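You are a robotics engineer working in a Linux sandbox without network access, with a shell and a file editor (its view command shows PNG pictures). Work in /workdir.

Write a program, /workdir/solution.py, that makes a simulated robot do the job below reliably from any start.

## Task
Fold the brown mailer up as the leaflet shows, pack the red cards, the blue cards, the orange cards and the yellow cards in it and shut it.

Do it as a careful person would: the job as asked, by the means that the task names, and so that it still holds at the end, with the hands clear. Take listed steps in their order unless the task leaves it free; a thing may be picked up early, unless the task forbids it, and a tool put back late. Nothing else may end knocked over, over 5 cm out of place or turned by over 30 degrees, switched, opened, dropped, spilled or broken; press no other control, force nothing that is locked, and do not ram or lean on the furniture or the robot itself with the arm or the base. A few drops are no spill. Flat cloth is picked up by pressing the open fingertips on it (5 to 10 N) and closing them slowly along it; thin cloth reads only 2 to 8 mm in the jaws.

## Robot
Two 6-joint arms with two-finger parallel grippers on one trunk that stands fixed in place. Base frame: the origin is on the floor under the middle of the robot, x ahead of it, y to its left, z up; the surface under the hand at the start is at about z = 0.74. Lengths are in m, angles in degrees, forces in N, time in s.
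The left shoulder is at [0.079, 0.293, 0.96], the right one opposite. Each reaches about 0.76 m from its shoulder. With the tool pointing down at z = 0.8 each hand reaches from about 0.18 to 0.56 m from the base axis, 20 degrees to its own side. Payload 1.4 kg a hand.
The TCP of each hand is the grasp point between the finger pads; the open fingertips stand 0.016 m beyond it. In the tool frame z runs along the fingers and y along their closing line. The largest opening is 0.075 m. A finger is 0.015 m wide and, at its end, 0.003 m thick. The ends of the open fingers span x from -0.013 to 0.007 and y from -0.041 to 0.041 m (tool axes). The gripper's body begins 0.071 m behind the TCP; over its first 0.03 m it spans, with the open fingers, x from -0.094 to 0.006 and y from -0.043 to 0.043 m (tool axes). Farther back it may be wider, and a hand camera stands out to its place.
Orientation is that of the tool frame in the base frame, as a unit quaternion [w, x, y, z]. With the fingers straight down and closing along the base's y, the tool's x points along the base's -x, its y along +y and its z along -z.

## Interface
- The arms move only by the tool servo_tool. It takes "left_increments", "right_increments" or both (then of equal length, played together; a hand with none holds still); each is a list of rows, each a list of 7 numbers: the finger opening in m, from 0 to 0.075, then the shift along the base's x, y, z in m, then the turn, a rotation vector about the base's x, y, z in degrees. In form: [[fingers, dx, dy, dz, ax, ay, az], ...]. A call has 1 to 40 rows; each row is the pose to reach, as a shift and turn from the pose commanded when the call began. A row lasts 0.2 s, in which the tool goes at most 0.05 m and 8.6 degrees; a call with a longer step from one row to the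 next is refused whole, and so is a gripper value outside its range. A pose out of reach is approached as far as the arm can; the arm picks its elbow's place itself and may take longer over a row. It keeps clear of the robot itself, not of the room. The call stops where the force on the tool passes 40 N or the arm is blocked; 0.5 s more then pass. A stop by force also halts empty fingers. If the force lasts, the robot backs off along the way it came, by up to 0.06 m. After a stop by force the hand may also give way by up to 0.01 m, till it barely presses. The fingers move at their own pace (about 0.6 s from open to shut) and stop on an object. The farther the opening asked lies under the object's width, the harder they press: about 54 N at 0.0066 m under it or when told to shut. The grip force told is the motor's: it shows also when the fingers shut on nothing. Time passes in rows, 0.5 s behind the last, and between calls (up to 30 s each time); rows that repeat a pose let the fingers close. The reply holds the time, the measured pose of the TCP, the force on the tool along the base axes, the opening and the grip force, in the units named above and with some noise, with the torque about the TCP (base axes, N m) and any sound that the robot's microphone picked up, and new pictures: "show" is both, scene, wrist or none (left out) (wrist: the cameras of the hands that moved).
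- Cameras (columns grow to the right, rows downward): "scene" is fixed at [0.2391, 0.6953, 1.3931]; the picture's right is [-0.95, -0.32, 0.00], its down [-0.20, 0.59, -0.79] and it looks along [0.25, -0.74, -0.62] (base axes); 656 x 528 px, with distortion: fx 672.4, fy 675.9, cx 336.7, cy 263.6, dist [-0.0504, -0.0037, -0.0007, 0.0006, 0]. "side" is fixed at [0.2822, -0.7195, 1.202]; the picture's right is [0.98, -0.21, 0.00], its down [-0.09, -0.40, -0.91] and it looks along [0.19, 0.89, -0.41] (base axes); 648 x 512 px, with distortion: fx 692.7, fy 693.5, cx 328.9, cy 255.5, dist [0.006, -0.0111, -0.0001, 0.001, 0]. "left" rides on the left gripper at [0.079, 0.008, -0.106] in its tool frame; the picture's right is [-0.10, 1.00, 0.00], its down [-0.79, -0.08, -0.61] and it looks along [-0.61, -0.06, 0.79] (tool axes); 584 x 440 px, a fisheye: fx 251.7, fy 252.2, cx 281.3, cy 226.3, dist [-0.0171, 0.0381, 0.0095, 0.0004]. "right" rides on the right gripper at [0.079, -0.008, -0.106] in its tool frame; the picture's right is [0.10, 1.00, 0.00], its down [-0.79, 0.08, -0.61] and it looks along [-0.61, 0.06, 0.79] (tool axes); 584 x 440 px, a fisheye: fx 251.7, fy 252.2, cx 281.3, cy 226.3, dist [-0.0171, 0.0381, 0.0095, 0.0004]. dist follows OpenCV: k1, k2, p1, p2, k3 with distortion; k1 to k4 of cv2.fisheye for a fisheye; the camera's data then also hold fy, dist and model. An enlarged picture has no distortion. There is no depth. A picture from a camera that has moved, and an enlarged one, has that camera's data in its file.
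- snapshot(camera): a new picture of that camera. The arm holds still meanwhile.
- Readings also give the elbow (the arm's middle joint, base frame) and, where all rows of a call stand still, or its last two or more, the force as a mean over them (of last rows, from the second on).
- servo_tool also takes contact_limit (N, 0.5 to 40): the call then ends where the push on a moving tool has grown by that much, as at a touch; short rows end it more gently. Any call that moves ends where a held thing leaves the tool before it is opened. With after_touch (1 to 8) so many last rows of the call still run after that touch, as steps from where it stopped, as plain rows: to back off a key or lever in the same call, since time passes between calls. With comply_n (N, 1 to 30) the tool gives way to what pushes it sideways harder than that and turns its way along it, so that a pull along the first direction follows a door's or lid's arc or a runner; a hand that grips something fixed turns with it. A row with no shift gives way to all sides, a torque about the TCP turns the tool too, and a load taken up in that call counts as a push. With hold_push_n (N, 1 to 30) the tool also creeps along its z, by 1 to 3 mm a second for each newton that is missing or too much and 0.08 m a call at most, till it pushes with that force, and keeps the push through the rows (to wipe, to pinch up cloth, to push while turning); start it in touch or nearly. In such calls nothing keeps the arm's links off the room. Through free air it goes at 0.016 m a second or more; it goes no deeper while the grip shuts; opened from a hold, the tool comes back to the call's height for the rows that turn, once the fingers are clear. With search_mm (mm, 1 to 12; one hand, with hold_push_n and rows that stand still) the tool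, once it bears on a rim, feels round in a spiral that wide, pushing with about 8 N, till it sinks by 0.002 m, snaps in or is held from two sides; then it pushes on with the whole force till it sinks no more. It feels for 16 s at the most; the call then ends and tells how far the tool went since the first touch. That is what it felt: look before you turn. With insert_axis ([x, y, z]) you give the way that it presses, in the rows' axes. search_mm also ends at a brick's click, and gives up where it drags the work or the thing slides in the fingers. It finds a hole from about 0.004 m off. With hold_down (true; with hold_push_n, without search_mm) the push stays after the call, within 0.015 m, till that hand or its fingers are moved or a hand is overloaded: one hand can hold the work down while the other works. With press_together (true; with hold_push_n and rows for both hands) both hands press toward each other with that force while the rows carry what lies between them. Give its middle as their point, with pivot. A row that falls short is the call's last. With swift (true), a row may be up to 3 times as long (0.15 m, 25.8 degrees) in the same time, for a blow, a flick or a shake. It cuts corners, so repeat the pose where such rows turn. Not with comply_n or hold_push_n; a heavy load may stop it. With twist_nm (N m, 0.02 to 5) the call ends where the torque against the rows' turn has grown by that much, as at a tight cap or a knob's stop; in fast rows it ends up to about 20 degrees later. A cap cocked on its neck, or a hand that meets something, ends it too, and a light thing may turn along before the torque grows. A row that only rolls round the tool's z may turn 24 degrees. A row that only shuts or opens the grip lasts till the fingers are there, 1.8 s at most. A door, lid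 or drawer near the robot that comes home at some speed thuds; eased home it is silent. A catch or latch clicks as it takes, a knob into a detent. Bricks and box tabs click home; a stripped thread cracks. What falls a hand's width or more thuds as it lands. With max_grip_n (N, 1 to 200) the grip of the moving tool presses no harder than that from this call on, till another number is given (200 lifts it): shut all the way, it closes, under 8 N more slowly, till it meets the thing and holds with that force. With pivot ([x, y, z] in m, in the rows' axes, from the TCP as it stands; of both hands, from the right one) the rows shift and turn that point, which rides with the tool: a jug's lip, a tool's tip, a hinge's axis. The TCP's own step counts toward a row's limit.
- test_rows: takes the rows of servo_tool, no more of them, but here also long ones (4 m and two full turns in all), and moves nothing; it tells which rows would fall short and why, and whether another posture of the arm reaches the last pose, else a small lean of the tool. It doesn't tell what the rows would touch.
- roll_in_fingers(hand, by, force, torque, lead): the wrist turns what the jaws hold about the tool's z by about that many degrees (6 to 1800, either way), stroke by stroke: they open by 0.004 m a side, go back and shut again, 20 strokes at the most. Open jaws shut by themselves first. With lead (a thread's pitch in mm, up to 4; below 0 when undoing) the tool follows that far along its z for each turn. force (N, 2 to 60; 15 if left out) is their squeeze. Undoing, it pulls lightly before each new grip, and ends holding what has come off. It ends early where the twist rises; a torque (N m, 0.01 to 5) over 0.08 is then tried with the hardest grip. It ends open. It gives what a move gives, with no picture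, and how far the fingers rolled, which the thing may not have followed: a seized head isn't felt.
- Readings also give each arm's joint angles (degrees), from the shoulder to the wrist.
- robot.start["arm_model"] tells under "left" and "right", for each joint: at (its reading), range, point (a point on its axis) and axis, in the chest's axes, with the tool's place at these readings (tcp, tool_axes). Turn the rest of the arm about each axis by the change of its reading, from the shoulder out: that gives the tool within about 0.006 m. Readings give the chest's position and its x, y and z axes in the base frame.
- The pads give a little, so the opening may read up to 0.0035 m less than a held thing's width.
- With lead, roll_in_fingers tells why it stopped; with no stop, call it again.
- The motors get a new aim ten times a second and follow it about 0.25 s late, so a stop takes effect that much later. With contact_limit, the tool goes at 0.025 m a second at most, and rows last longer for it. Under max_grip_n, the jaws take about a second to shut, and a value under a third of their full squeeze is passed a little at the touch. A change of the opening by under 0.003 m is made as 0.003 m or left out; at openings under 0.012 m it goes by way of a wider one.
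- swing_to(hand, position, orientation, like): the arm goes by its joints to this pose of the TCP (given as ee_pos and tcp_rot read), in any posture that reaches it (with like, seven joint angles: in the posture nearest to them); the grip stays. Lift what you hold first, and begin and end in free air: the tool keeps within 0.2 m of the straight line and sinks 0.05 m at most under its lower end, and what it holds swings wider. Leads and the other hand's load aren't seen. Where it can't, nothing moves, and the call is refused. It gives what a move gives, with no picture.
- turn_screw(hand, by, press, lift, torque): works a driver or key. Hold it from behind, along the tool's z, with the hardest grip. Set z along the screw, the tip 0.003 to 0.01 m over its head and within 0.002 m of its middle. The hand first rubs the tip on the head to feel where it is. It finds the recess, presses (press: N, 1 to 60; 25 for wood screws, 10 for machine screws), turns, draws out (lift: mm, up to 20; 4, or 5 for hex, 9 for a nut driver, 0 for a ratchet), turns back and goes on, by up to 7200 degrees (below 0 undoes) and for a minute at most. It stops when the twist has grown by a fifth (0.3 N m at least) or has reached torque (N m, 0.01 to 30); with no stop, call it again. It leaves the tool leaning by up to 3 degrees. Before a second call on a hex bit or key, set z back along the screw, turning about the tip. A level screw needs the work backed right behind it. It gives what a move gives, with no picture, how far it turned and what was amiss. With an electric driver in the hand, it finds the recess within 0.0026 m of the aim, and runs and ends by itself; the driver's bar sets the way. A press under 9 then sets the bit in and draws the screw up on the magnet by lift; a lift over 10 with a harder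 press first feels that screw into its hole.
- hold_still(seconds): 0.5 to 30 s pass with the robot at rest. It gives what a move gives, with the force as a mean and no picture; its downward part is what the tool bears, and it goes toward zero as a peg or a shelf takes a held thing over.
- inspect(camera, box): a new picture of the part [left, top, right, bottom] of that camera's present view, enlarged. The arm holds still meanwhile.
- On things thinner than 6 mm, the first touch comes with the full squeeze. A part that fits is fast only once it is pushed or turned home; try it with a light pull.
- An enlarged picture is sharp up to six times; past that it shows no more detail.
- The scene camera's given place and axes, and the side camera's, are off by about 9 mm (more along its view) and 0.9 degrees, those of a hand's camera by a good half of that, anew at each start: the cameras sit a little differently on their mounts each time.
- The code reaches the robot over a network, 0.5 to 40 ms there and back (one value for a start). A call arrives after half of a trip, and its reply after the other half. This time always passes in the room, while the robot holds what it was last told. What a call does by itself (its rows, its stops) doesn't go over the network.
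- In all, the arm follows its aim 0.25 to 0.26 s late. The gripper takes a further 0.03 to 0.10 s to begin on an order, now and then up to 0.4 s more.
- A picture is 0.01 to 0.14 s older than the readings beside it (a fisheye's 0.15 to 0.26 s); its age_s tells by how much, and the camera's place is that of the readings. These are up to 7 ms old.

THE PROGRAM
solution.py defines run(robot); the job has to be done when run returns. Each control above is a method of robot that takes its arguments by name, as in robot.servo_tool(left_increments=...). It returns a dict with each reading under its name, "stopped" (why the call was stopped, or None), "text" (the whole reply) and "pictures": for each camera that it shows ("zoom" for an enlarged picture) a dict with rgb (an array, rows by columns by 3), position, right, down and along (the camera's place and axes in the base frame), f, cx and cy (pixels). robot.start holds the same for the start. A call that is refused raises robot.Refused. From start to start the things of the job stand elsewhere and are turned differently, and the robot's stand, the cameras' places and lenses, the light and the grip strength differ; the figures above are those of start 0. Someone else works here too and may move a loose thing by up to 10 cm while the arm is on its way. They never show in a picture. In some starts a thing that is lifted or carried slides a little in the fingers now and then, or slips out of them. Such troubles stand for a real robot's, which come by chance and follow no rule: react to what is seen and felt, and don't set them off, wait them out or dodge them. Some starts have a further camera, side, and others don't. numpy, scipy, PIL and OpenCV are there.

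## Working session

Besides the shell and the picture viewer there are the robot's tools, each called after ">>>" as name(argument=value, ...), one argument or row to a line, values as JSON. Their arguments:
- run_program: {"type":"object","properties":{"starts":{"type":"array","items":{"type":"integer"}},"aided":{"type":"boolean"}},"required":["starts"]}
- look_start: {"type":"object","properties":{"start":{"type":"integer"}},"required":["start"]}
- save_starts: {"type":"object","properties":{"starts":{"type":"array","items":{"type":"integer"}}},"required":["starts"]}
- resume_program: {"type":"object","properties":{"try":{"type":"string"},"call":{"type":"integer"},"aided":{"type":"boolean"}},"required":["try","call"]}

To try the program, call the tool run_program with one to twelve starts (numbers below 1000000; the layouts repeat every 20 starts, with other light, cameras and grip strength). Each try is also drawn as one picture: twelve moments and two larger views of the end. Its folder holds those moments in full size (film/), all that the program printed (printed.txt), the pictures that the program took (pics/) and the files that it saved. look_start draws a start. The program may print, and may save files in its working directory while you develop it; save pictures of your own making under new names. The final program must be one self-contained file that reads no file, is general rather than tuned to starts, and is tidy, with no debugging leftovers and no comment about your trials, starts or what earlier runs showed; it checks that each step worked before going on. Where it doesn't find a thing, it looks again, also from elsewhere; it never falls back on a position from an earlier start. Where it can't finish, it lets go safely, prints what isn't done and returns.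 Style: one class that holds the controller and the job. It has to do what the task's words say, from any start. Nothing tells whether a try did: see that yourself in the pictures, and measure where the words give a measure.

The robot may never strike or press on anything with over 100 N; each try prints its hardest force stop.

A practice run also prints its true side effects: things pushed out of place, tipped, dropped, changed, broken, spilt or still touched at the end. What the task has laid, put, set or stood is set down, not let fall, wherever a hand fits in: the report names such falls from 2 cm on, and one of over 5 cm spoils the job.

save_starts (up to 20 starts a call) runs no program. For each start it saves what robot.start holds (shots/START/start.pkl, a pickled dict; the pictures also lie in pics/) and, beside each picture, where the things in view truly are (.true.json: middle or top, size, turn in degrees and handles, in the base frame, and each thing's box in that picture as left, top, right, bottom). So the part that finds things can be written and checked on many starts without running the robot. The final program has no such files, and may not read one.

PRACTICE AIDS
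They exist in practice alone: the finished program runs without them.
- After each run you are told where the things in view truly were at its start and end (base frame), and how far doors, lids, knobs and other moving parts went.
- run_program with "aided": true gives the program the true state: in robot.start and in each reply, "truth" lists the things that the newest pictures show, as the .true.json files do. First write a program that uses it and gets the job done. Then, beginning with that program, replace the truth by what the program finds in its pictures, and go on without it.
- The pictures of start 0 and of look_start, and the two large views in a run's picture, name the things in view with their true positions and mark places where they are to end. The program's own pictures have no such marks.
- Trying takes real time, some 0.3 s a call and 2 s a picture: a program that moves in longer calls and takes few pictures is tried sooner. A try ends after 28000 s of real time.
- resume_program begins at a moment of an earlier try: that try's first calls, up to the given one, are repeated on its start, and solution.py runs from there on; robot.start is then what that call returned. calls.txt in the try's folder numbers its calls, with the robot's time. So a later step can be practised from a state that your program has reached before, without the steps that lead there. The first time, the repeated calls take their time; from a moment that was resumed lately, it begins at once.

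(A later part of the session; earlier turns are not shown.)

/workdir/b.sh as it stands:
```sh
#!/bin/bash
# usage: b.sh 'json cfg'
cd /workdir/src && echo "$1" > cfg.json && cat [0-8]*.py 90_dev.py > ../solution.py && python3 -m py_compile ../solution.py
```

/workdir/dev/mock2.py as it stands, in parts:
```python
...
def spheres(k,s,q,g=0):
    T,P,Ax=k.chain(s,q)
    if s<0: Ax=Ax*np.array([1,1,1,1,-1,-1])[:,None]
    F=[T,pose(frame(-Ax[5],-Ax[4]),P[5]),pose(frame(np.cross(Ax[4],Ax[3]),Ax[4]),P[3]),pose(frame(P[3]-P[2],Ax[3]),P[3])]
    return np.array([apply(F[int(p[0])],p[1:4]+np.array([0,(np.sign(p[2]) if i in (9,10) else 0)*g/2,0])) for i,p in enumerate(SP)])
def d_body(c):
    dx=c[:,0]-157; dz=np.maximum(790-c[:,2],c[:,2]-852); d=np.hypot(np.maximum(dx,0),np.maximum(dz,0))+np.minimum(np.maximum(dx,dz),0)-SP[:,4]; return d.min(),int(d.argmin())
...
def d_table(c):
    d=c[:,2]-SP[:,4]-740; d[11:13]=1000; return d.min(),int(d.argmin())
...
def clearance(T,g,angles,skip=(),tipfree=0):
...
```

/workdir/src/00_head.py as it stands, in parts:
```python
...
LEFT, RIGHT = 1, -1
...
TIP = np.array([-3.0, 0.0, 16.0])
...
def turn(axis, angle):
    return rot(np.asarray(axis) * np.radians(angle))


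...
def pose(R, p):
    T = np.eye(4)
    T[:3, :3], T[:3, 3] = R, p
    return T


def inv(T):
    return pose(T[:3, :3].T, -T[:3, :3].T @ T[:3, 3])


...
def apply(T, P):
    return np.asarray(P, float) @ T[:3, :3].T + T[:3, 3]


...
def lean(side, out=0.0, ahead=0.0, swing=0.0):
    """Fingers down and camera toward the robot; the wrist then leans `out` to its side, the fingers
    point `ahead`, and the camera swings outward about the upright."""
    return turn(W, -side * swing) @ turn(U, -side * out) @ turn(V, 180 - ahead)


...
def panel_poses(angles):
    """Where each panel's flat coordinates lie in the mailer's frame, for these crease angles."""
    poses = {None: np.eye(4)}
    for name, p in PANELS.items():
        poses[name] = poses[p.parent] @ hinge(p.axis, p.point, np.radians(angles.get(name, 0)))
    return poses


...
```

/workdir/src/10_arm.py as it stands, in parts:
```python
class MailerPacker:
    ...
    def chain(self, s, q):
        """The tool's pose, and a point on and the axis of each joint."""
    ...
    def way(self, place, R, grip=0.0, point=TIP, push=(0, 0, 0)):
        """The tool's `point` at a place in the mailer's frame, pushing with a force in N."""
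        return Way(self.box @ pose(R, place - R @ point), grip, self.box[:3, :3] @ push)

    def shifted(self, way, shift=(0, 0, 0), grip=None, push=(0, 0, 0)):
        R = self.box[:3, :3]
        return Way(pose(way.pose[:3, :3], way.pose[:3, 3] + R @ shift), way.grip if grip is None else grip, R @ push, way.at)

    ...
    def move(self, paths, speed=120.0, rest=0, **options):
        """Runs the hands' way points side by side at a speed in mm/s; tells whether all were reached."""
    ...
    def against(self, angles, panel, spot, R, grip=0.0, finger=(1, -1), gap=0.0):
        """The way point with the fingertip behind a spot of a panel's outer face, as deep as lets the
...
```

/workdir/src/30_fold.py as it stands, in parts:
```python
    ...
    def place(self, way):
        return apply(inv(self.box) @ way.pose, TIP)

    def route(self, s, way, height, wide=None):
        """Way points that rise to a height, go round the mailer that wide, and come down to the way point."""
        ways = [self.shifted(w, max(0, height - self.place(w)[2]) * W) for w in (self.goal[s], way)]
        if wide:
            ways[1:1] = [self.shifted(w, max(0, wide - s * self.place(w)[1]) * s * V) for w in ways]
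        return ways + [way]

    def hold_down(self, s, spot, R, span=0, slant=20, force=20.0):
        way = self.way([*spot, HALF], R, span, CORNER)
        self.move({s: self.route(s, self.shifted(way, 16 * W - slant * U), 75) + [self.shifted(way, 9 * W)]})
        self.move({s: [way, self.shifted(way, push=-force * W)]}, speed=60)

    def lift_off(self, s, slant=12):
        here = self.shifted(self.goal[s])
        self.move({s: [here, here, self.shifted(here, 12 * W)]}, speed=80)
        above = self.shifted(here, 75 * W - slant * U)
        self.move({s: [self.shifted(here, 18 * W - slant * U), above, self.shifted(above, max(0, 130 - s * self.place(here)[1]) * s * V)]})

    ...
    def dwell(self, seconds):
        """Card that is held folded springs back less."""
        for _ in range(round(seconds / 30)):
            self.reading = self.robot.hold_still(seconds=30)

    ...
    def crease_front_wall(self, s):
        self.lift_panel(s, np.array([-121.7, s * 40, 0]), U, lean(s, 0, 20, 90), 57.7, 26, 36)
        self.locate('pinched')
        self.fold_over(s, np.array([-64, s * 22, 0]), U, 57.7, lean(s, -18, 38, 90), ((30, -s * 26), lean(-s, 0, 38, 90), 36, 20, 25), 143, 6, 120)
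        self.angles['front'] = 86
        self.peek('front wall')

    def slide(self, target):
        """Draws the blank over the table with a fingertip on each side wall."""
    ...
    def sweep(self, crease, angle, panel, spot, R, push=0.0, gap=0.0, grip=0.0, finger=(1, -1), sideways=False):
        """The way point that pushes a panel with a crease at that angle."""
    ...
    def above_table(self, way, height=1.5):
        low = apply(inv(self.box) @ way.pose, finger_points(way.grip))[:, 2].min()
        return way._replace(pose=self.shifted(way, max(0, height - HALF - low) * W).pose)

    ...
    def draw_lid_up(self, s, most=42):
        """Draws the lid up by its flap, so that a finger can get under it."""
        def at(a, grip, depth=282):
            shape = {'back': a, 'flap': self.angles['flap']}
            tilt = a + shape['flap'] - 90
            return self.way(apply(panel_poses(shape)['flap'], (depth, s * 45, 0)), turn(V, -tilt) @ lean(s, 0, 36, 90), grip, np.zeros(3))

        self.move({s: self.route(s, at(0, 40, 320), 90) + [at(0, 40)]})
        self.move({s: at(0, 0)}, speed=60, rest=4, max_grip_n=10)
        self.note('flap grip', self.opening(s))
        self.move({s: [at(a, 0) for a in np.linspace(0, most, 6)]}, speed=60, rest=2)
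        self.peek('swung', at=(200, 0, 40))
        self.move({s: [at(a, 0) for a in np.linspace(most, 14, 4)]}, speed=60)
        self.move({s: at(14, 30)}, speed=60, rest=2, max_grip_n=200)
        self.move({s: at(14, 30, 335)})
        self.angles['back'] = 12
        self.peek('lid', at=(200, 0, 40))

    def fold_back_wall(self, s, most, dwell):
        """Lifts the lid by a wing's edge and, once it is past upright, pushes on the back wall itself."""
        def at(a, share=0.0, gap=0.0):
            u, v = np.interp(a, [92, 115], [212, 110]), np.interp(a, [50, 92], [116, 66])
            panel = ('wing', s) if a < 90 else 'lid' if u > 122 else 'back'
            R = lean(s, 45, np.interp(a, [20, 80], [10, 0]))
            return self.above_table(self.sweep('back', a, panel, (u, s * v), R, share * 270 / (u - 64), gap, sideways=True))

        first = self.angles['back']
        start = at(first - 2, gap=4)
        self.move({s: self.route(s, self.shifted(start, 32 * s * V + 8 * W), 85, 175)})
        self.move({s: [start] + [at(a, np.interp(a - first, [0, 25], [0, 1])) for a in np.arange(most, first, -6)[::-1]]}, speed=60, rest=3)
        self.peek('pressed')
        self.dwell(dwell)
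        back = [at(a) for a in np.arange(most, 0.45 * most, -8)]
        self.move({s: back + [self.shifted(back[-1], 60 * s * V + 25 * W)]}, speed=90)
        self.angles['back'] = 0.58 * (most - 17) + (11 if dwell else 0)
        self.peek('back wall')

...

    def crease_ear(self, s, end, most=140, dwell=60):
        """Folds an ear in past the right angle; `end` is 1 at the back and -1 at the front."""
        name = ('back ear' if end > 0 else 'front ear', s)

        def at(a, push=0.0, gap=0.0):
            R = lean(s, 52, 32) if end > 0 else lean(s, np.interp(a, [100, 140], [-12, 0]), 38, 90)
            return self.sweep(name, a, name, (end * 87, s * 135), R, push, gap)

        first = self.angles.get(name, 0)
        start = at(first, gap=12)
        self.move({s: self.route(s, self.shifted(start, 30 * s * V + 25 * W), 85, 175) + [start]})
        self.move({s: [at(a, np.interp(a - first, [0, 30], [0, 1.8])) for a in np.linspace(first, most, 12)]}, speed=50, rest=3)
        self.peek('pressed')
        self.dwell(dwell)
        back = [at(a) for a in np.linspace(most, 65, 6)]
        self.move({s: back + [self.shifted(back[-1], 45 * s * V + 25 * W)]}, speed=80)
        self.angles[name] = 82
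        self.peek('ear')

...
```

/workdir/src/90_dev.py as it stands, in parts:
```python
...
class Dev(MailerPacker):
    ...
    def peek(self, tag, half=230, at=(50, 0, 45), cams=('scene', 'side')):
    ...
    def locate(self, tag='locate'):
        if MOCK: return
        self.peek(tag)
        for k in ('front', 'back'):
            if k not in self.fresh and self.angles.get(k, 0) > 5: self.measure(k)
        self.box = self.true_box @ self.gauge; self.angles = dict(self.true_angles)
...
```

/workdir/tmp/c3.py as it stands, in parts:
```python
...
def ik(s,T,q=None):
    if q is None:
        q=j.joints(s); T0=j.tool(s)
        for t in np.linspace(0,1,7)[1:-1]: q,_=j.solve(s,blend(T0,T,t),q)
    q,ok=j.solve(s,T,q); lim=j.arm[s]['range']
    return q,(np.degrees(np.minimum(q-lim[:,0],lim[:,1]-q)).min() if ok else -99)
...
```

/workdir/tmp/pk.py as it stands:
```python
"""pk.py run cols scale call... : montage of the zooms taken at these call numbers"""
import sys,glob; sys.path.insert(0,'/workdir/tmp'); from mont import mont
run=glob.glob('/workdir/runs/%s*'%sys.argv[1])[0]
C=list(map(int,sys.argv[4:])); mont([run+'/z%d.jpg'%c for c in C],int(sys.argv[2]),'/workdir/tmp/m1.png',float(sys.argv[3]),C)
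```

>>> run_program(
  starts=[14],
  aided=true,
)

```text
start 14: the program ran to its end; ended at 193 s after 69 calls; force stops 0; side effects: none; picture: runs/042_start14/film.png
truly, at the start (base frame, m): brown mailer middle [0.387, -0.012, 0.741], turned -91.0 degrees; red cards middle [0.493, 0.213, 0.749], turned 0.0 degrees; brown mailer inside top [0.391, -0.012, 0.743], turned -91.0 degrees; blue cards middle [0.595, -0.2, 0.749], turned 2.0 degrees; orange cards middle [0.585, 0.191, 0.749], turned 10.0 degrees; yellow cards middle [0.673, -0.243, 0.749], turned -17.0 degrees; pink ticket roll middle [0.288, -0.433, 0.755], turned -65.0 degrees; pink ticket roll middle [0.36, -0.432, 0.755], turned -15.0 degrees; pink ticket roll middle [0.422, -0.388, 0.755], turned 10.0 degrees; pink ticket roll middle [0.284, -0.36, 0.755], turned -90.0 degrees; pink ticket roll middle [0.356, -0.358, 0.755], turned -40.0 degrees; peg stand middle [0.547, -0.39, 0.767], turned -90.0 degrees; brown mailer right inner wall middle [0.384, -0.198, 0.741], turned to 0.0 degrees (shut 90.0, open 0.0); brown mailer left inner wall middle [0.391, 0.175, 0.741], turned to 0.0 degrees (shut 90.0, open 0.0); brown mailer right wall top middle [0.385, -0.167, 0.741], turned to 0.0 degrees (shut 90.0, open 0.0); brown mailer left wall top middle [0.39, 0.143, 0.741], turned to 0.0 degrees (shut 90.0, open 0.0)
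truly, at the end (base frame, m): brown mailer middle [0.402, 0.009, 0.742], turned -90.0 degrees; red cards middle [0.493, 0.213, 0.749], turned 0.0 degrees; brown mailer inside top [0.406, 0.009, 0.743], turned -90.0 degrees; blue cards middle [0.595, -0.2, 0.749], turned 2.0 degrees; orange cards middle [0.585, 0.191, 0.749], turned 10.0 degrees; yellow cards middle [0.673, -0.243, 0.749], turned -17.0 degrees; brown mailer left wall top middle [0.402, 0.164, 0.742], turned to 0.2 degrees (shut 90.0, open 0.0); brown mailer right wall top middle [0.402, -0.146, 0.742], turned to 0.2 degrees (shut 90.0, open 0.0); brown mailer right outer wall middle [0.402, -0.113, 0.742], turned to -0.0 degrees (shut 90.0, open 0.0); brown mailer left outer wall middle [0.402, 0.132, 0.742], turned to -0.0 degrees (shut 90.0, open 0.0); brown mailer left inner wall middle [0.402, 0.196, 0.742], turned to -0.0 degrees (shut 90.0, open 0.0); brown mailer right inner wall middle [0.401, -0.178, 0.742], turned to -0.0 degrees (shut 90.0, open 0.0); brown mailer left back ear middle [0.493, 0.127, 0.748], turned to 0.1 degrees (shut 90.0, open 0.0); brown mailer right back ear middle [0.493, -0.11, 0.748], turned to 0.0 degrees (shut 90.0, open 0.0); brown mailer right front ear middle [0.31, -0.109, 0.742], turned to 0.0 degrees (shut 90.0, open 0.0); brown mailer left front ear middle [0.31, 0.128, 0.742], turned to 0.0 degrees (shut 90.0, open 0.0)
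truly, parts that move: brown mailer right inner wall turns from 90 (shut) to 0 (open) degrees: 0 at the start, 0 to 0 on the way, -0 at the end; brown mailer left inner wall turns from 90 (shut) to 0 (open) degrees: 0 at the start, 0 to 0 on the way, -0 at the end; brown mailer right wall top turns from 90 (shut) to 0 (open) degrees: 0 at the start, 0 to 0.2 on the way, 0.2 at the end; brown mailer left wall top turns from 90 (shut) to 0 (open) degrees: 0 at the start, 0 to 0.2 on the way, 0.2 at the end; brown mailer right outer wall turns from 90 (shut) to 0 (open) degrees: 0 at the start, 0 to 0 on the way, -0 at the end; brown mailer left outer wall turns from 90 (shut) to 0 (open) degrees: 0 at the start, 0 to 0 on the way, -0 at the end; brown mailer right back ear turns from 90 (shut) to 0 (open) degrees: 0 at the start, 0 to 0 on the way, 0 at the end; brown mailer left back ear turns from 90 (shut) to 0 (open) degrees: 0 at the start, 0 to 0.1 on the way, 0.1 at the end
#6 t12 locate:  off [18.7 -2.1  0. ] -0.6 tilt 0
== checkpoint A call 6
pinch 69.1 21.1 -5.2
pinch 71.3 58.5 19.5
#21 t46 pinched: flap 18 off [ 0.  -2.1  0. ] 0.6 tilt 0
#27 t65 pressed: flap 172 off [-0.1  0.6  0. ] -0.4 tilt 0
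#34 t134 flap: flap 104 off [-0.1  0.7  0. ] -0.4 tilt 0
#36 t134 locate: flap 104 off [-0.1  0.7  0. ] -0.4 tilt 0
== checkpoint flap call 36
flap grip 2.6
#43 t152 swung: back 33 flap 100 lid 12 off [0.1 0.  0. ] -0.0 tilt 0
#48 t158 lid: back 11 flap 102 off [0.1 0.  0. ] -0.0 tilt 0
#50 t158 locate: back 11 flap 102 off [0.1 0.  0. ] -0.0 tilt 0
#54 t172 pressed: back 11 off [ 0.1 -0.   0. ] -0.1 tilt 0
#57 t177 back wall: back 11 wL 34 off [0. 0. 0.] -0.1 tilt 0
#61 t181 locate: back 11 wL 34 off [0.9 0.5 0. ] -0.1 tilt 0
== checkpoint lid call 61
#67 t193 locate:  off [-2.3 -0.6  0. ] 0.1 tilt 0
    (back unseen) == checkpoint B call 69
```

```bash
cd /workdir; python3 tmp/pk.py 042 2 0.8 42 43 53 54
```

```text
(no output)
```

View /workdir/tmp/m1.png

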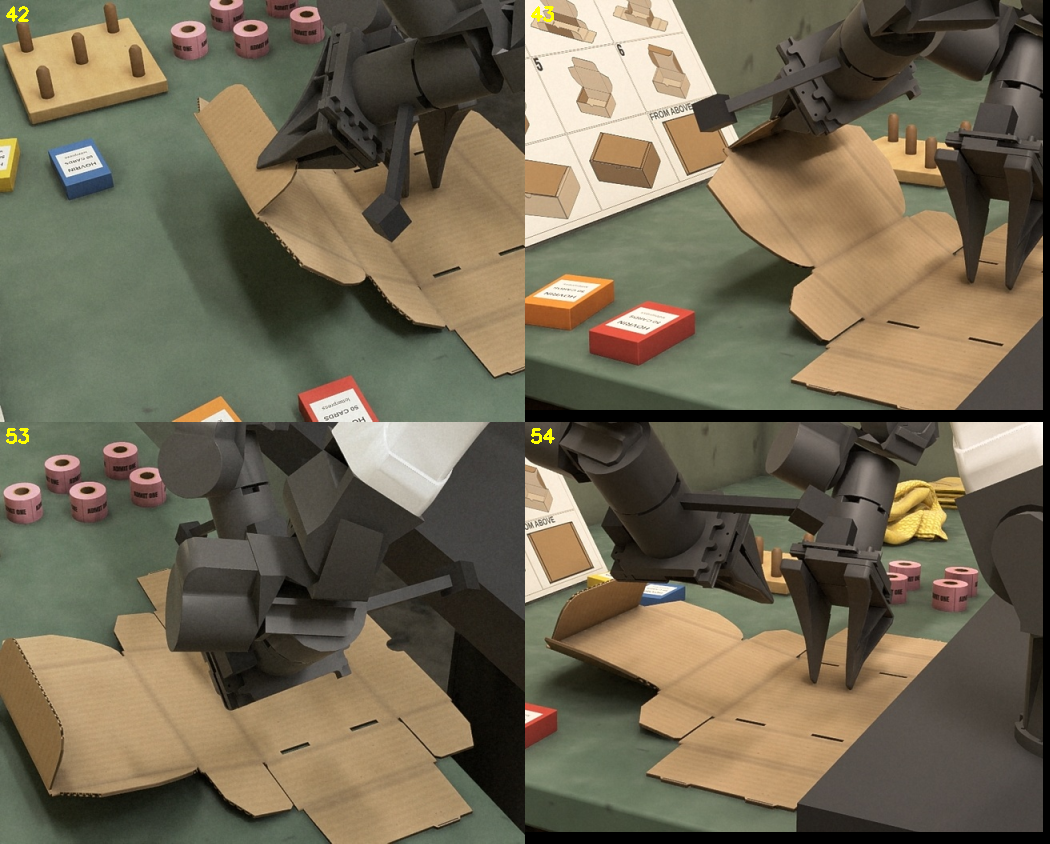

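```bash
cd /workdir; cat > tmp/c5.py <<'EOF'
import sys; sys.argv=sys.argv[:1]
exec(open('/workdir/tmp/c3.py').read())
s=LEFT; j.box=pose(np.eye(3),[280,10,741.5])
def reach(w):
    q,_=ik(s,w.pose); T,_,_=j.chain(s,q)
    if np.abs(T-w.pose).max()>.5: return -99,q
    lim=j.arm[s]['range']; mg=np.degrees(np.minimum(q-lim[:,0],lim[:,1]-q)); mg[2]-=13; return mg.min(),q
for a in (20,32,45,60,80):
    A={'back':a,'flap':104}; res=[]
    for out,ah,sw,u,v in itertools.product((15,30,45,60,72),(-45,-30,-15,0,20,40),(-30,0,30,60,90),(200,232),(60,)):
        R=lean(s,out,ah,sw); w=j.against(A,'lid',(u,v),R)
        depth=-(apply(inv(panel_poses(A)['lid']),j.place(w))[2])
        if depth>16: continue
        c,what=clearance(inv(j.box)@w.pose,0,A,skip=('lid',))
        if c<-0.5: continue
        mg,q=reach(w)
        if mg<5: continue
        sp=spheres(j,s,q,0); t=min(d_table(sp)[0],d_body(sp)[0]-20)
        if t>5: res.append((round(c),round(depth),int(mg),int(t),(out,ah,sw,u)))
    res.sort(reverse=True); print(a,len(res),res[:10])
print('top edge, pad slope feasible')
for bx in (275,335,395):
  j.box=pose(np.eye(3),[bx,10,741.5])
  for a in (12,25,45,70,100,130,150):
    P=apply(panel_poses({'back':a})['lid'],(246.6,50,0))-22*W
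    print(bx,a,[(sl,ah) for sl in (-30,0,12,24) for ah in (30,45) if (lambda r:r[0]>5 and d_body(spheres(j,s,r[1],70))[0]>25)(reach(j.way(P,turn(V,sl)@lean(s,0,ah,90),70,TIP+35*V)))])
EOF
python3 tmp/c5.py
```

```text
20 0 []
32 0 []
45 2 [(1, 15, 5, 109, (60, -15, 0, 232)), (0, 12, 6, 107, (60, 40, 60, 232))]
60 19 [(3, 15, 26, 144, (60, 20, 30, 232)), (3, 9, 9, 124, (72, -15, 0, 232)), (2, 14, 30, 152, (45, 40, 60, 232)), (2, 8, 7, 94, (45, -45, -30, 200)), (2, 8, 6, 78, (72, -45, -30, 200)), (1, 14, 17, 124, (72, 0, 0, 232)), (1, 13, 34, 142, (45, -30, -30, 232)), (1, 13, 24, 126, (60, -30, -30, 232)), (1, 13, 18, 154, (30, -30, -30, 232)), (1, 13, 14, 113, (72, -30, -30, 232))]
80 62 [(7, 8, 5, 141, (60, 0, 30, 200)), (6, 8, 11, 128, (72, -45, -30, 232)), (6, 8, 8, 122, (30, -45, -30, 200)), (5, 8, 20, 103, (60, -45, -30, 200)), (5, 8, 17, 113, (45, -45, -30, 200)), (5, 8, 16, 160, (45, 0, 30, 200)), (5, 8, 16, 147, (72, -15, 0, 232)), (5, 8, 15, 135, (60, -45, -30, 232)), (5, 8, 12, 97, (72, -45, -30, 200)), (5, 8, 10, 145, (45, -45, -30, 232))]
top edge, pad slope feasible
275 12 [(-30, 30), (-30, 45), (0, 30), (0, 45), (12, 30), (12, 45), (24, 45)]
275 25 [(-30, 30), (-30, 45), (0, 30), (0, 45), (12, 30), (12, 45), (24, 45)]
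275 45 [(-30, 30), (-30, 45), (0, 30), (0, 45), (12, 30), (12, 45), (24, 45)]
275 70 [(-30, 30), (-30, 45), (0, 30), (0, 45), (12, 30), (12, 45), (24, 30), (24, 45)]
275 100 [(-30, 30), (0, 30), (0, 45), (12, 30), (12, 45), (24, 30), (24, 45)]
275 130 [(0, 30), (0, 45), (12, 30), (12, 45), (24, 30), (24, 45)]
275 150 []
335 12 [(-30, 30), (-30, 45), (0, 30), (0, 45), (12, 45)]
335 25 [(-30, 30), (-30, 45), (0, 30), (0, 45), (12, 45)]
335 45 [(-30, 30), (-30, 45), (0, 30), (0, 45), (12, 30), (12, 45)]
335 70 [(-30, 30), (-30, 45), (0, 30), (0, 45), (12, 30), (12, 45), (24, 45)]
335 100 [(-30, 30), (-30, 45), (0, 30), (0, 45), (12, 30), (12, 45), (24, 30), (24, 45)]
335 130 [(0, 30), (0, 45), (12, 30), (12, 45), (24, 30), (24, 45)]
335 150 [(12, 30), (24, 30), (24, 45)]
395 12 [(-30, 30), (-30, 45)]
395 25 [(-30, 30), (-30, 45), (0, 45)]
395 45 [(-30, 30), (-30, 45), (0, 30), (0, 45)]
395 70 [(-30, 30), (-30, 45), (0, 30), (0, 45), (12, 45)]
395 100 [(-30, 30), (-30, 45), (0, 30), (0, 45), (12, 30), (12, 45), (24, 45)]
395 130 [(-30, 30), (0, 30), (0, 45), (12, 30), (12, 45), (24, 30), (24, 45)]
395 150 [(0, 30), (0, 45), (12, 30), (12, 45), (24, 30), (24, 45)]
```

```bash
cd /workdir; python3 - <<'EOF'
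p='src/30_fold.py'; t=open(p).read()
a=t.index('    def fold_back_wall'); b=t.index('    def crease_ear')
t=t[:a]+'''    def fold_back_wall(self, s, most=150, dwell=60):
        """Lifts the lid by its far edge and, once it is upright, pushes on the back wall itself."""
        def at(a, share=0.0, gap=0.0):
            u, v = np.interp(a, [88, 116], [228, 110]), np.interp(a, [88, 116], [25, 60])
            R = lean(s, np.interp(a, [88, 116], [36, 42]), -18)
            way = self.above_table(self.sweep('back', a, 'lid' if u > 122 else 'back', (u, s * v), R, share * 270 / (u - 64), gap))
            return way._replace(push=way.push - share * np.interp(a, [132, 146], [0, 9]) * W)

        first = self.angles['back']
        start = at(first - 2, gap=3)
        self.move({s: self.route(s, self.shifted(start, 22 * U + 10 * W), 130) + [self.shifted(start, 12 * U)]})
        self.move({s: [start] + [at(a, np.interp(a - first, [0, 20], [0, 1])) for a in np.arange(most, first, -6)[::-1]]}, speed=60, rest=3)
        self.peek('pressed')
        self.dwell(dwell)
        self.peek('dwelt')
        back = [self.sweep('back', a, 'back', (110, s * 60), lean(s, 42, -18)) for a in np.linspace(most, 84, 7)]
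        self.move({s: back + [self.shifted(back[-1], 25 * U), self.shifted(back[-1], 25 * U + 110 * s * V + 80 * W)]}, speed=90)
        self.angles['back'] = 90
        self.peek('back wall')

    def hold_side(self, s):
        self.hold_down(s, (-20, s * 138), lean(s, 32, -10), slant=0, force=22)

    def crease_back_wall(self, s):
        self.hold_side(-s)
        self.draw_lid_up(s, 60)
        self.locate()
        self.fold_back_wall(s)
        self.lift_off(-s, slant=0)

'''+t[b:]
t=t.replace("""for a in np.linspace(most, 14, 4)]}, speed=60)
        self.move({s: at(14, 30)}, speed=60, rest=2, max_grip_n=200)
        self.move({s: at(14, 30, 335)})
        self.angles['back'] = 12""","""for a in np.linspace(most, 22, 4)]}, speed=60)
        self.move({s: at(22, 30)}, speed=60, rest=2, max_grip_n=200)
        self.move({s: at(22, 30, 335)})
        self.angles['back'] = 20""")
t=t.replace("((30, -s * 26), lean(-s, 0, 38, 90), 36, 20, 25), 143, 6, 120)","((32, -s * 28), turn(V, -16) @ lean(-s, 0, 40, 90), 0, 0, 25), 150, 6, 60)")
open(p,'w').write(t)
EOF
cat > src/cfg.json <<'EOF'
{"resume":["042_start14","flap"],"before":["j.box=pose(np.eye(3),[275,10,741.5]);j.angles['flap']=104"],"steps":["j.crease_back_wall(LEFT)","j.locate()","@back","j.slide(pose(np.eye(3),[395,10,741.5]))","j.locate()","@B","j.crease_front_wall(LEFT)","j.locate()"]}
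EOF
./b.sh "$(cat src/cfg.json)"; python3 dev/mock2.py 14 2>&1 | cut -c1-250
```

```text
!! 14 call 1 ['crease_back_wall:520', 'hold_side:517', 'hold_down:330'] {'body right': (24, ('22/23', 0))}
!! 14 call 2 ['crease_back_wall:520', 'hold_side:517', 'hold_down:331'] {'body right': (13, ('4/5', 0))}
!! 14 call 9 ['crease_back_wall:523', 'fold_back_wall:506'] {'ik left': (0, ('11/24', 'j3')), 'card left': (-1, ('23/24', ('lid', (-30, -19, -39))))}
!! 14 call 10 ['crease_back_wall:523', 'fold_back_wall:507'] {'ik left': (-4, ('13/40', 'j4'))}
!! 14 call 15 ['crease_back_wall:524', 'lift_off:335'] {'body right': (17, ('0/5', 0))}
!! 14 call 17 ['slide:433'] {'card right': (-5, ('13/16', ('flap', (-85, 0, -110)))), 'card left': (-4, ('13/16', ('flap', (-85, 0, -110))))}
!! 14 call 21 ['crease_front_wall:420', 'lift_panel:404', '<genexpr>:404', 'pinch_up:360'] {'card left': (-1, ('1/10', ('flap', (-94, 41, -74))))}
!! 14 call 22 ['crease_front_wall:420', 'lift_panel:404', '<genexpr>:404', 'pinch_up:361'] {'body left': (24, ('7/8', 10))}
!! 14 call 28 ['crease_front_wall:422', 'fold_over:390', 'hold_down:330'] {'card right': (-10, ('7/11', ('flap', (-44, 0, -105))))}
!! 14 call 35 ['crease_front_wall:422', 'fold_over:396', 'lift_off:337'] {'card right': (-1, ('2/9', ('flap', (-44, -41, -84))))}
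dry run done: 35 calls 91 s
```

```bash
cd /workdir; ls; wc -l src/*; cat src/cfg.json; cat b.sh
```

```text
__pycache__
b.sh
dev
mk.sh
pics
runs
shots
solution.py
src
start0
tmp
  148 src/00_head.py
  167 src/10_arm.py
  275 src/30_fold.py
   95 src/90_dev.py
    1 src/cfg.json
   16 src/x1.txt
  702 total
{"resume":["042_start14","flap"],"before":["j.box=pose(np.eye(3),[275,10,741.5]);j.angles['flap']=104"],"steps":["j.crease_back_wall(LEFT)","j.locate()","@back","j.slide(pose(np.eye(3),[395,10,741.5]))","j.locate()","@B","j.crease_front_wall(LEFT)","j.locate()"]}
#!/bin/bash
# usage: b.sh 'json cfg'
cd /workdir/src && echo "$1" > cfg.json && cat [0-8]*.py 90_dev.py > ../solution.py && python3 -m py_compile ../solution.py
```

```bash
cd /workdir; cat src/00_head.py src/10_arm.py
```

```text
"""Folds a roll-end mailer, packs four packs of cards in it and shuts it.

Lengths are in mm and angles in degrees, except joint angles (radians). The mailer's frame has its
origin in the middle of the base panel, u toward the lid, v to the left and w up.
"""
from collections import namedtuple

import cv2
import numpy as np
from scipy.optimize import least_squares
from scipy.spatial.transform import Rotation

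LEFT, RIGHT = 1, -1
HAND = {LEFT: 'left', RIGHT: 'right'}
JOINTS = [0, 1, 3, 4, 5, 6]
U, V, W = np.eye(3)

SERVO_GIVE = np.radians([0.72, 0.72, 0.72, 5.3, 5.3, 5.3])  # per N m
DRIVE_GIVE = np.radians([0.0, 0.04, 0.14, 0.5, 0.5, 0.5])  # per N m, unseen by the encoders
JOINT_LAG = np.radians([0.12, 0.3, 0.25, 0.2, 0.23, 0.14])  # from friction
LINK_WEIGHT = 9.81 * np.array([0.2, 1.47, 0.98, 0.47, 0.40, 0.75])
TIP = np.array([-3.0, 0.0, 16.0])
CORNER = np.array([3.0, 0.0, 16.0])  # of the fingertip, on the camera's side
HALF = 1.5  # half the card's thickness

Way = namedtuple('Way', 'pose grip push at', defaults=[np.zeros(3), TIP])
Panel = namedtuple('Panel', 'parent axis point outline')


def sin(a):
    return np.sin(np.radians(a))


def cos(a):
    return np.cos(np.radians(a))


def unit(v):
    return np.asarray(v, float) / np.linalg.norm(v)


def rot(v):
    return cv2.Rodrigues(np.asarray(v, float))[0]


def turn(axis, angle):
    return rot(np.asarray(axis) * np.radians(angle))


def rotvec(R):
    return Rotation.from_matrix(R).as_rotvec()


def pose(R, p):
    T = np.eye(4)
    T[:3, :3], T[:3, 3] = R, p
    return T


def inv(T):
    return pose(T[:3, :3].T, -T[:3, :3].T @ T[:3, 3])


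def hinge(axis, point, radians):
    R = rot(np.asarray(axis) * radians)
    return pose(R, point - R @ point)


def apply(T, P):
    return np.asarray(P, float) @ T[:3, :3].T + T[:3, 3]


def blend(A, B, t):
    R = rot(t * rotvec(B[:3, :3] @ A[:3, :3].T)) @ A[:3, :3]
    return pose(R, A[:3, 3] + t * (B[:3, 3] - A[:3, 3]))


def lean(side, out=0.0, ahead=0.0, swing=0.0):
    """Fingers down and camera toward the robot; the wrist then leans `out` to its side, the fingers
    point `ahead`, and the camera swings outward about the upright."""
    return turn(W, -side * swing) @ turn(U, -side * out) @ turn(V, 180 - ahead)


def inside(outline, P):
    x, y = P[:, 0, None], P[:, 1, None]
    a, b = outline, np.roll(outline, -1, 0)
    cross = (b[:, 0] - a[:, 0]) * (y - a[:, 1]) / (b[:, 1] - a[:, 1] + 1e-12) + a[:, 0]
    return (((a[:, 1] > y) != (b[:, 1] > y)) & (x < cross)).sum(1) % 2 == 1


def finger_points(grip, which=(1, -1)):
    """Points on the fingers' faces, in the tool's frame."""
    h = np.r_[np.arange(0, 40, 1.0), np.arange(40, 79, 3.0)][:, None]
    back = np.interp(h, [0, 48, 60, 66], [-9, -50, -72, -92])
    x = back + (3.5 - back) * np.linspace(0, 1, 7)
    thick = np.interp(h, [0, 26, 65], [2.5, 7, 23])
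    faces = [np.broadcast_arrays(x, k * (grip / 2 + t), TIP[2] - h) for k in which for t in (0, thick)]
    return np.concatenate([np.stack(f, -1).reshape(-1, 3) for f in faces])


def blank_panels():
    panels = {}

    def add(name, parent, axis, point, outline):
        panels[name] = Panel(parent, axis, np.array(point, float), np.array(outline, float))

    def mirror(points):
        return [(u, -v) for u, v in points][::-1]

    notch = [(-121.7 + 11 * cos(a), 11 * sin(a)) for a in np.linspace(90, -90, 7)]
    corner = [(278 + 20 * cos(a), 57 + 20 * sin(a)) for a in np.linspace(0, 90, 5)] + [(246.6, 77)]
    ear = [(67.3, 90), (120, 90), (117, 126), (104, 148.7), (71, 148.7), (67.3, 145)]
    half = [(61.2, 158.1), (58.5, 213.2), (46, 213.2), (43.5, 216.6), (24, 216.6), (21.5, 213.2)]
    wing = [(124, 82), (240, 82), (224, 130), (177, 130), (160, 122.3), (143, 111), (131, 98)]
    add('base', None, V, (0, 0, 0), [(-64, -93.3), (64, -93.3), (64, 93.3), (-64, 93.3)])
    add('front', 'base', V, (-64, 0, 0), [(-64, -90), (-64, 90), (-121.7, 90)] + notch + [(-121.7, -90)])
    add('back', 'base', -V, (64, 0, 0), [(64, -90), (122.3, -90), (122.3, 90), (64, 90)])
    add('lid', 'back', -V, (122.3, 0, 0), [(122.3, -82), (246.6, -82), (246.6, 82), (122.3, 82)])
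    add('flap', 'lid', -V, (246.6, 0, 0), mirror(corner) + corner)
    for s in HAND:
        for name, parent, v, outline in (
                ('back ear', 'back', 90, ear),
                ('front ear', 'front', 90, [(-u, v) for u, v in ear][::-1]),
                ('outer', 'base', 93.3, [(-65.5, 93.3), (65.5, 93.3), (65.5, 151.3), (-65.5, 151.3)]),
                ('top', ('outer', s), 151.3, [(-61.5, 151.3), (61.5, 151.3), (61.2, 158.1), (-61.2, 158.1)]),
                ('inner', ('top', s), 158.1, half + [(-u, v) for u, v in half][::-1]),
                ('wing', 'lid', 82, wing)):
            add((name, s), parent, s * U, (0, s * v, 0), outline if s > 0 else mirror(outline))
    return panels


PANELS = blank_panels()
SLOTS = [np.array([(a * 20.5, b * 83.7), (a * 47, b * 83.7), (a * 47, b * 88.3), (a * 20.5, b * 88.3)])
         for a in (1, -1) for b in (1, -1)]


def panel_poses(angles):
    """Where each panel's flat coordinates lie in the mailer's frame, for these crease angles."""
    poses = {None: np.eye(4)}
    for name, p in PANELS.items():
        poses[name] = poses[p.parent] @ hinge(p.axis, p.point, np.radians(angles.get(name, 0)))
    return poses


class Setback(Exception):
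    """A step did not work and trying again did not help."""


class MailerPacker:
    def __init__(self, robot):
        self.robot = robot
        self.reading = robot.start
        self.arm = {s: self.load_arm(s) for s in HAND}
        self.trim = {s: np.zeros(12) for s in HAND}
        self.aim = {s: self.read_pose(s) for s in HAND}
        self.goal = {s: Way(self.tool(s), 1000 * self.reading[HAND[s] + '_grip_width'], np.zeros(3)) for s in HAND}
        self.drive = {s: (self.joints(s), 0) for s in HAND}
        self.box = np.eye(4)
        self.angles = {}
        self.heard = []

    # ---- Kinematics ----

    def load_arm(self, s):
        start = self.robot.start
        model = start['arm_model'][HAND[s]]
        chest = pose(np.array(start['chest axes']).T, 1000 * np.array(start['chest position']))
        axes = Rotation.from_matrix(np.array(model['tool_axes']).T).as_matrix()
        return dict(at=np.radians(model['at'])[JOINTS], range=np.radians(model['range'])[JOINTS],
                    point=apply(chest, 1000 * np.array(model['point'])[JOINTS]),
                    axis=np.array([unit(model['axis'][i]) for i in JOINTS]) @ chest[:3, :3].T,
                    tool=chest @ pose(axes, 1000 * np.array(model['tcp'])))

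    def chain(self, s, q):
        """The tool's pose, and a point on and the axis of each joint."""
        arm, T, points, axes = self.arm[s], np.eye(4), [], []
        for point, axis, angle in zip(arm['point'], arm['axis'], q - arm['at']):
            points.append(T[:3, :3] @ point + T[:3, 3])
            axes.append(T[:3, :3] @ axis)
            T = T @ hinge(axis, point, angle)
        return T @ arm['tool'], np.array(points), np.array(axes)

    def solve(self, s, target, q):
        """The joint angles near q that put the tool at the target, and whether they do."""
        q = np.array(q, float)
        for _ in range(50):
            T, points, axes = self.chain(s, q)
            error = np.r_[(target[:3, 3] - T[:3, 3]) / 1000, rotvec(target[:3, :3] @ T[:3, :3].T)]
            if np.abs(error).max() < 2e-5:
                break
            J = np.vstack([np.cross(axes, T[:3, 3] - points).T / 1000, axes.T])
            step = np.linalg.solve(J.T @ J + 1e-5 * np.eye(6), J.T @ error)
            q += step * min(1, 0.4 / np.abs(step).max())
        return q, np.abs(error).max() < 1e-3

    def weight_torque(self, s, q):
        T, P, axes = self.chain(s, q)
        centres = np.array([P[1], *(P[1:5] + P[2:6]) / 2, apply(T, [-35, 0, -100])])
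        arms = np.array([LINK_WEIGHT[i:] @ (centres[i:] - P[i]) for i in range(6)]) / 1000
        return axes[:, 1] * arms[:, 0] - axes[:, 0] * arms[:, 1]

    def slack(self, s, q):
        """How far the joints truly lie from their readings."""
        return self.trim[s][:6] + (DRIVE_GIVE + self.trim[s][6:]) * self.weight_torque(s, q)

    def read_pose(self, s):
        w, x, y, z = self.reading[HAND[s] + '_tcp_rot']
        return pose(Rotation.from_quat([x, y, z, w]).as_matrix(), 1000 * np.array(self.reading[HAND[s] + '_ee_pos']))

    def joints(self, s):
        return self.solve(s, self.read_pose(s), np.radians(self.reading[HAND[s] + '_joint angles'])[JOINTS])[0]

    def tool(self, s):
        q = self.joints(s)
        return self.chain(s, q + self.slack(s, q))[0]

    def tip(self, s, point=TIP):
        return apply(inv(self.box) @ self.tool(s), point)

    def load(self, s):
        """The force with which the fingertips push, from how far the joints trail their aims."""
        q = self.joints(s)
        T, points, axes = self.chain(s, q)
        levers = np.cross(axes, apply(T, TIP) - points) / 1000
        weights = 1 / np.array([3, 3, 3, 1, 1, 1])
        torque = (self.solve(s, self.aim[s], q)[0] - self.drive[s][1] - q) / SERVO_GIVE
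        return self.box[:3, :3].T @ np.linalg.lstsq(levers * weights[:, None], torque * weights, rcond=None)[0]

    def opening(self, s):
        return 1000 * self.reading[HAND[s] + '_grip_width']

    # ---- Motion ----

    def way(self, place, R, grip=0.0, point=TIP, push=(0, 0, 0)):
        """The tool's `point` at a place in the mailer's frame, pushing with a force in N."""
        return Way(self.box @ pose(R, place - R @ point), grip, self.box[:3, :3] @ push)

    def shifted(self, way, shift=(0, 0, 0), grip=None, push=(0, 0, 0)):
        R = self.box[:3, :3]
        return Way(pose(way.pose[:3, :3], way.pose[:3, 3] + R @ shift), way.grip if grip is None else grip, R @ push, way.at)

    def command(self, s, way, q):
        """The pose to ask for so that the soft arm reaches the way point and pushes as it says."""
        q, _ = self.solve(s, way.pose, q)
        T, points, axes = self.chain(s, q)
        torque = np.cross(axes, apply(T, way.at) - points) @ way.push / 1000
        wanted = q - self.slack(s, q) + (SERVO_GIVE + DRIVE_GIVE) * torque
        last, lead = self.drive[s]
        self.drive[s] = wanted, np.clip(lead + 2 * (wanted - last), -JOINT_LAG, JOINT_LAG)
        return self.chain(s, sum(self.drive[s]))[0], q

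    def move(self, paths, speed=120.0, rest=0, **options):
        """Runs the hands' way points side by side at a speed in mm/s; tells whether all were reached."""
        paths = {s: [self.goal[s]] + (p if isinstance(p, list) else [p]) for s, p in paths.items()}
        rows = {s: [] for s in paths}
        q = {s: self.joints(s) for s in paths}
        for i in range(1, max(map(len, paths.values()))):
            legs = {s: (p[min(i - 1, len(p) - 1)], p[min(i, len(p) - 1)]) for s, p in paths.items()}
            count = max(self.row_count(a, b, speed) for a, b in legs.values())
            for s, (a, b) in legs.items():
                for t in np.arange(1, count + 1) / count:
                    way = Way(blend(a.pose, b.pose, t), *(x + t * (y - x) for x, y in zip(a[1:], b[1:])))
                    aim, q[s] = self.command(s, way, q[s])
                    rows[s].append((aim, way.grip))
        for s in paths:
            rows[s] += rows[s][-1:] * rest
            self.goal[s] = paths[s][-1]
        return self.play(rows, options)

    @staticmethod
    def row_count(a, b, speed):
        shift = np.linalg.norm(b.pose[:3, 3] - a.pose[:3, 3]) + 2 * np.linalg.norm(b.push - a.push)
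        angle = np.degrees(np.linalg.norm(rotvec(b.pose[:3, :3] @ a.pose[:3, :3].T)))
        return max(1, int(np.ceil(max(5 * shift / speed, angle / min(7, speed / 8), 1.5 * abs(b.grip - a.grip) / speed))))

    def play(self, rows, options):
        rows = self.limit_steps(rows)
        for first in range(0, len(next(iter(rows.values()))), 40):
            increments = {}
            for s, path in rows.items():
                start, part = self.aim[s], path[first:first + 40]
                increments[HAND[s] + '_increments'] = [
                    np.r_[np.clip(grip, 0, 75) / 1000, (T[:3, 3] - start[:3, 3]) / 1000,
                          np.degrees(rotvec(T[:3, :3] @ start[:3, :3].T))].tolist() for T, grip in part]
                self.aim[s] = part[-1][0]
            self.reading = self.robot.servo_tool(**increments, **options)
            text = self.reading['text']
            self.heard += [line for line in text.split('\n') if 'click' in line]
            if self.reading['stopped'] or 'short by' in text:
                for s in rows:
                    self.aim[s] = self.read_pose(s)
                    self.goal[s] = Way(self.tool(s), self.goal[s].grip, np.zeros(3))
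                return False
        return True

    def limit_steps(self, rows):
        """Splits the rows that are longer than the robot takes."""
        last, split = {s: self.aim[s] for s in rows}, {s: [] for s in rows}
        for row in zip(*rows.values()):
            steps = [inv(last[s]) @ T for s, (T, _) in zip(rows, row)]
            count = int(max(max(np.linalg.norm(D[:3, 3]) / 45, np.linalg.norm(rotvec(D[:3, :3])) / 0.14) for D in steps)) + 1
            for s, (T, grip) in zip(rows, row):
                split[s] += [(blend(last[s], T, (i + 1) / count), grip) for i in range(count)]
                last[s] = T
        return split

    def against(self, angles, panel, spot, R, grip=0.0, finger=(1, -1), gap=0.0):
        """The way point with the fingertip behind a spot of a panel's outer face, as deep as lets the
        finger just touch the panel."""
        T = panel_poses(angles)[panel]
        point = TIP + V * np.mean(finger) * grip / 2
        points = (finger_points(grip, finger) - point) @ R.T @ T[:3, :3] + [*spot, 0]
        depth = points[inside(PANELS[panel].outline, points), 2].max(initial=0)
        return self.way(apply(T, [*spot, -HALF - depth - gap]), R, grip, point)
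```

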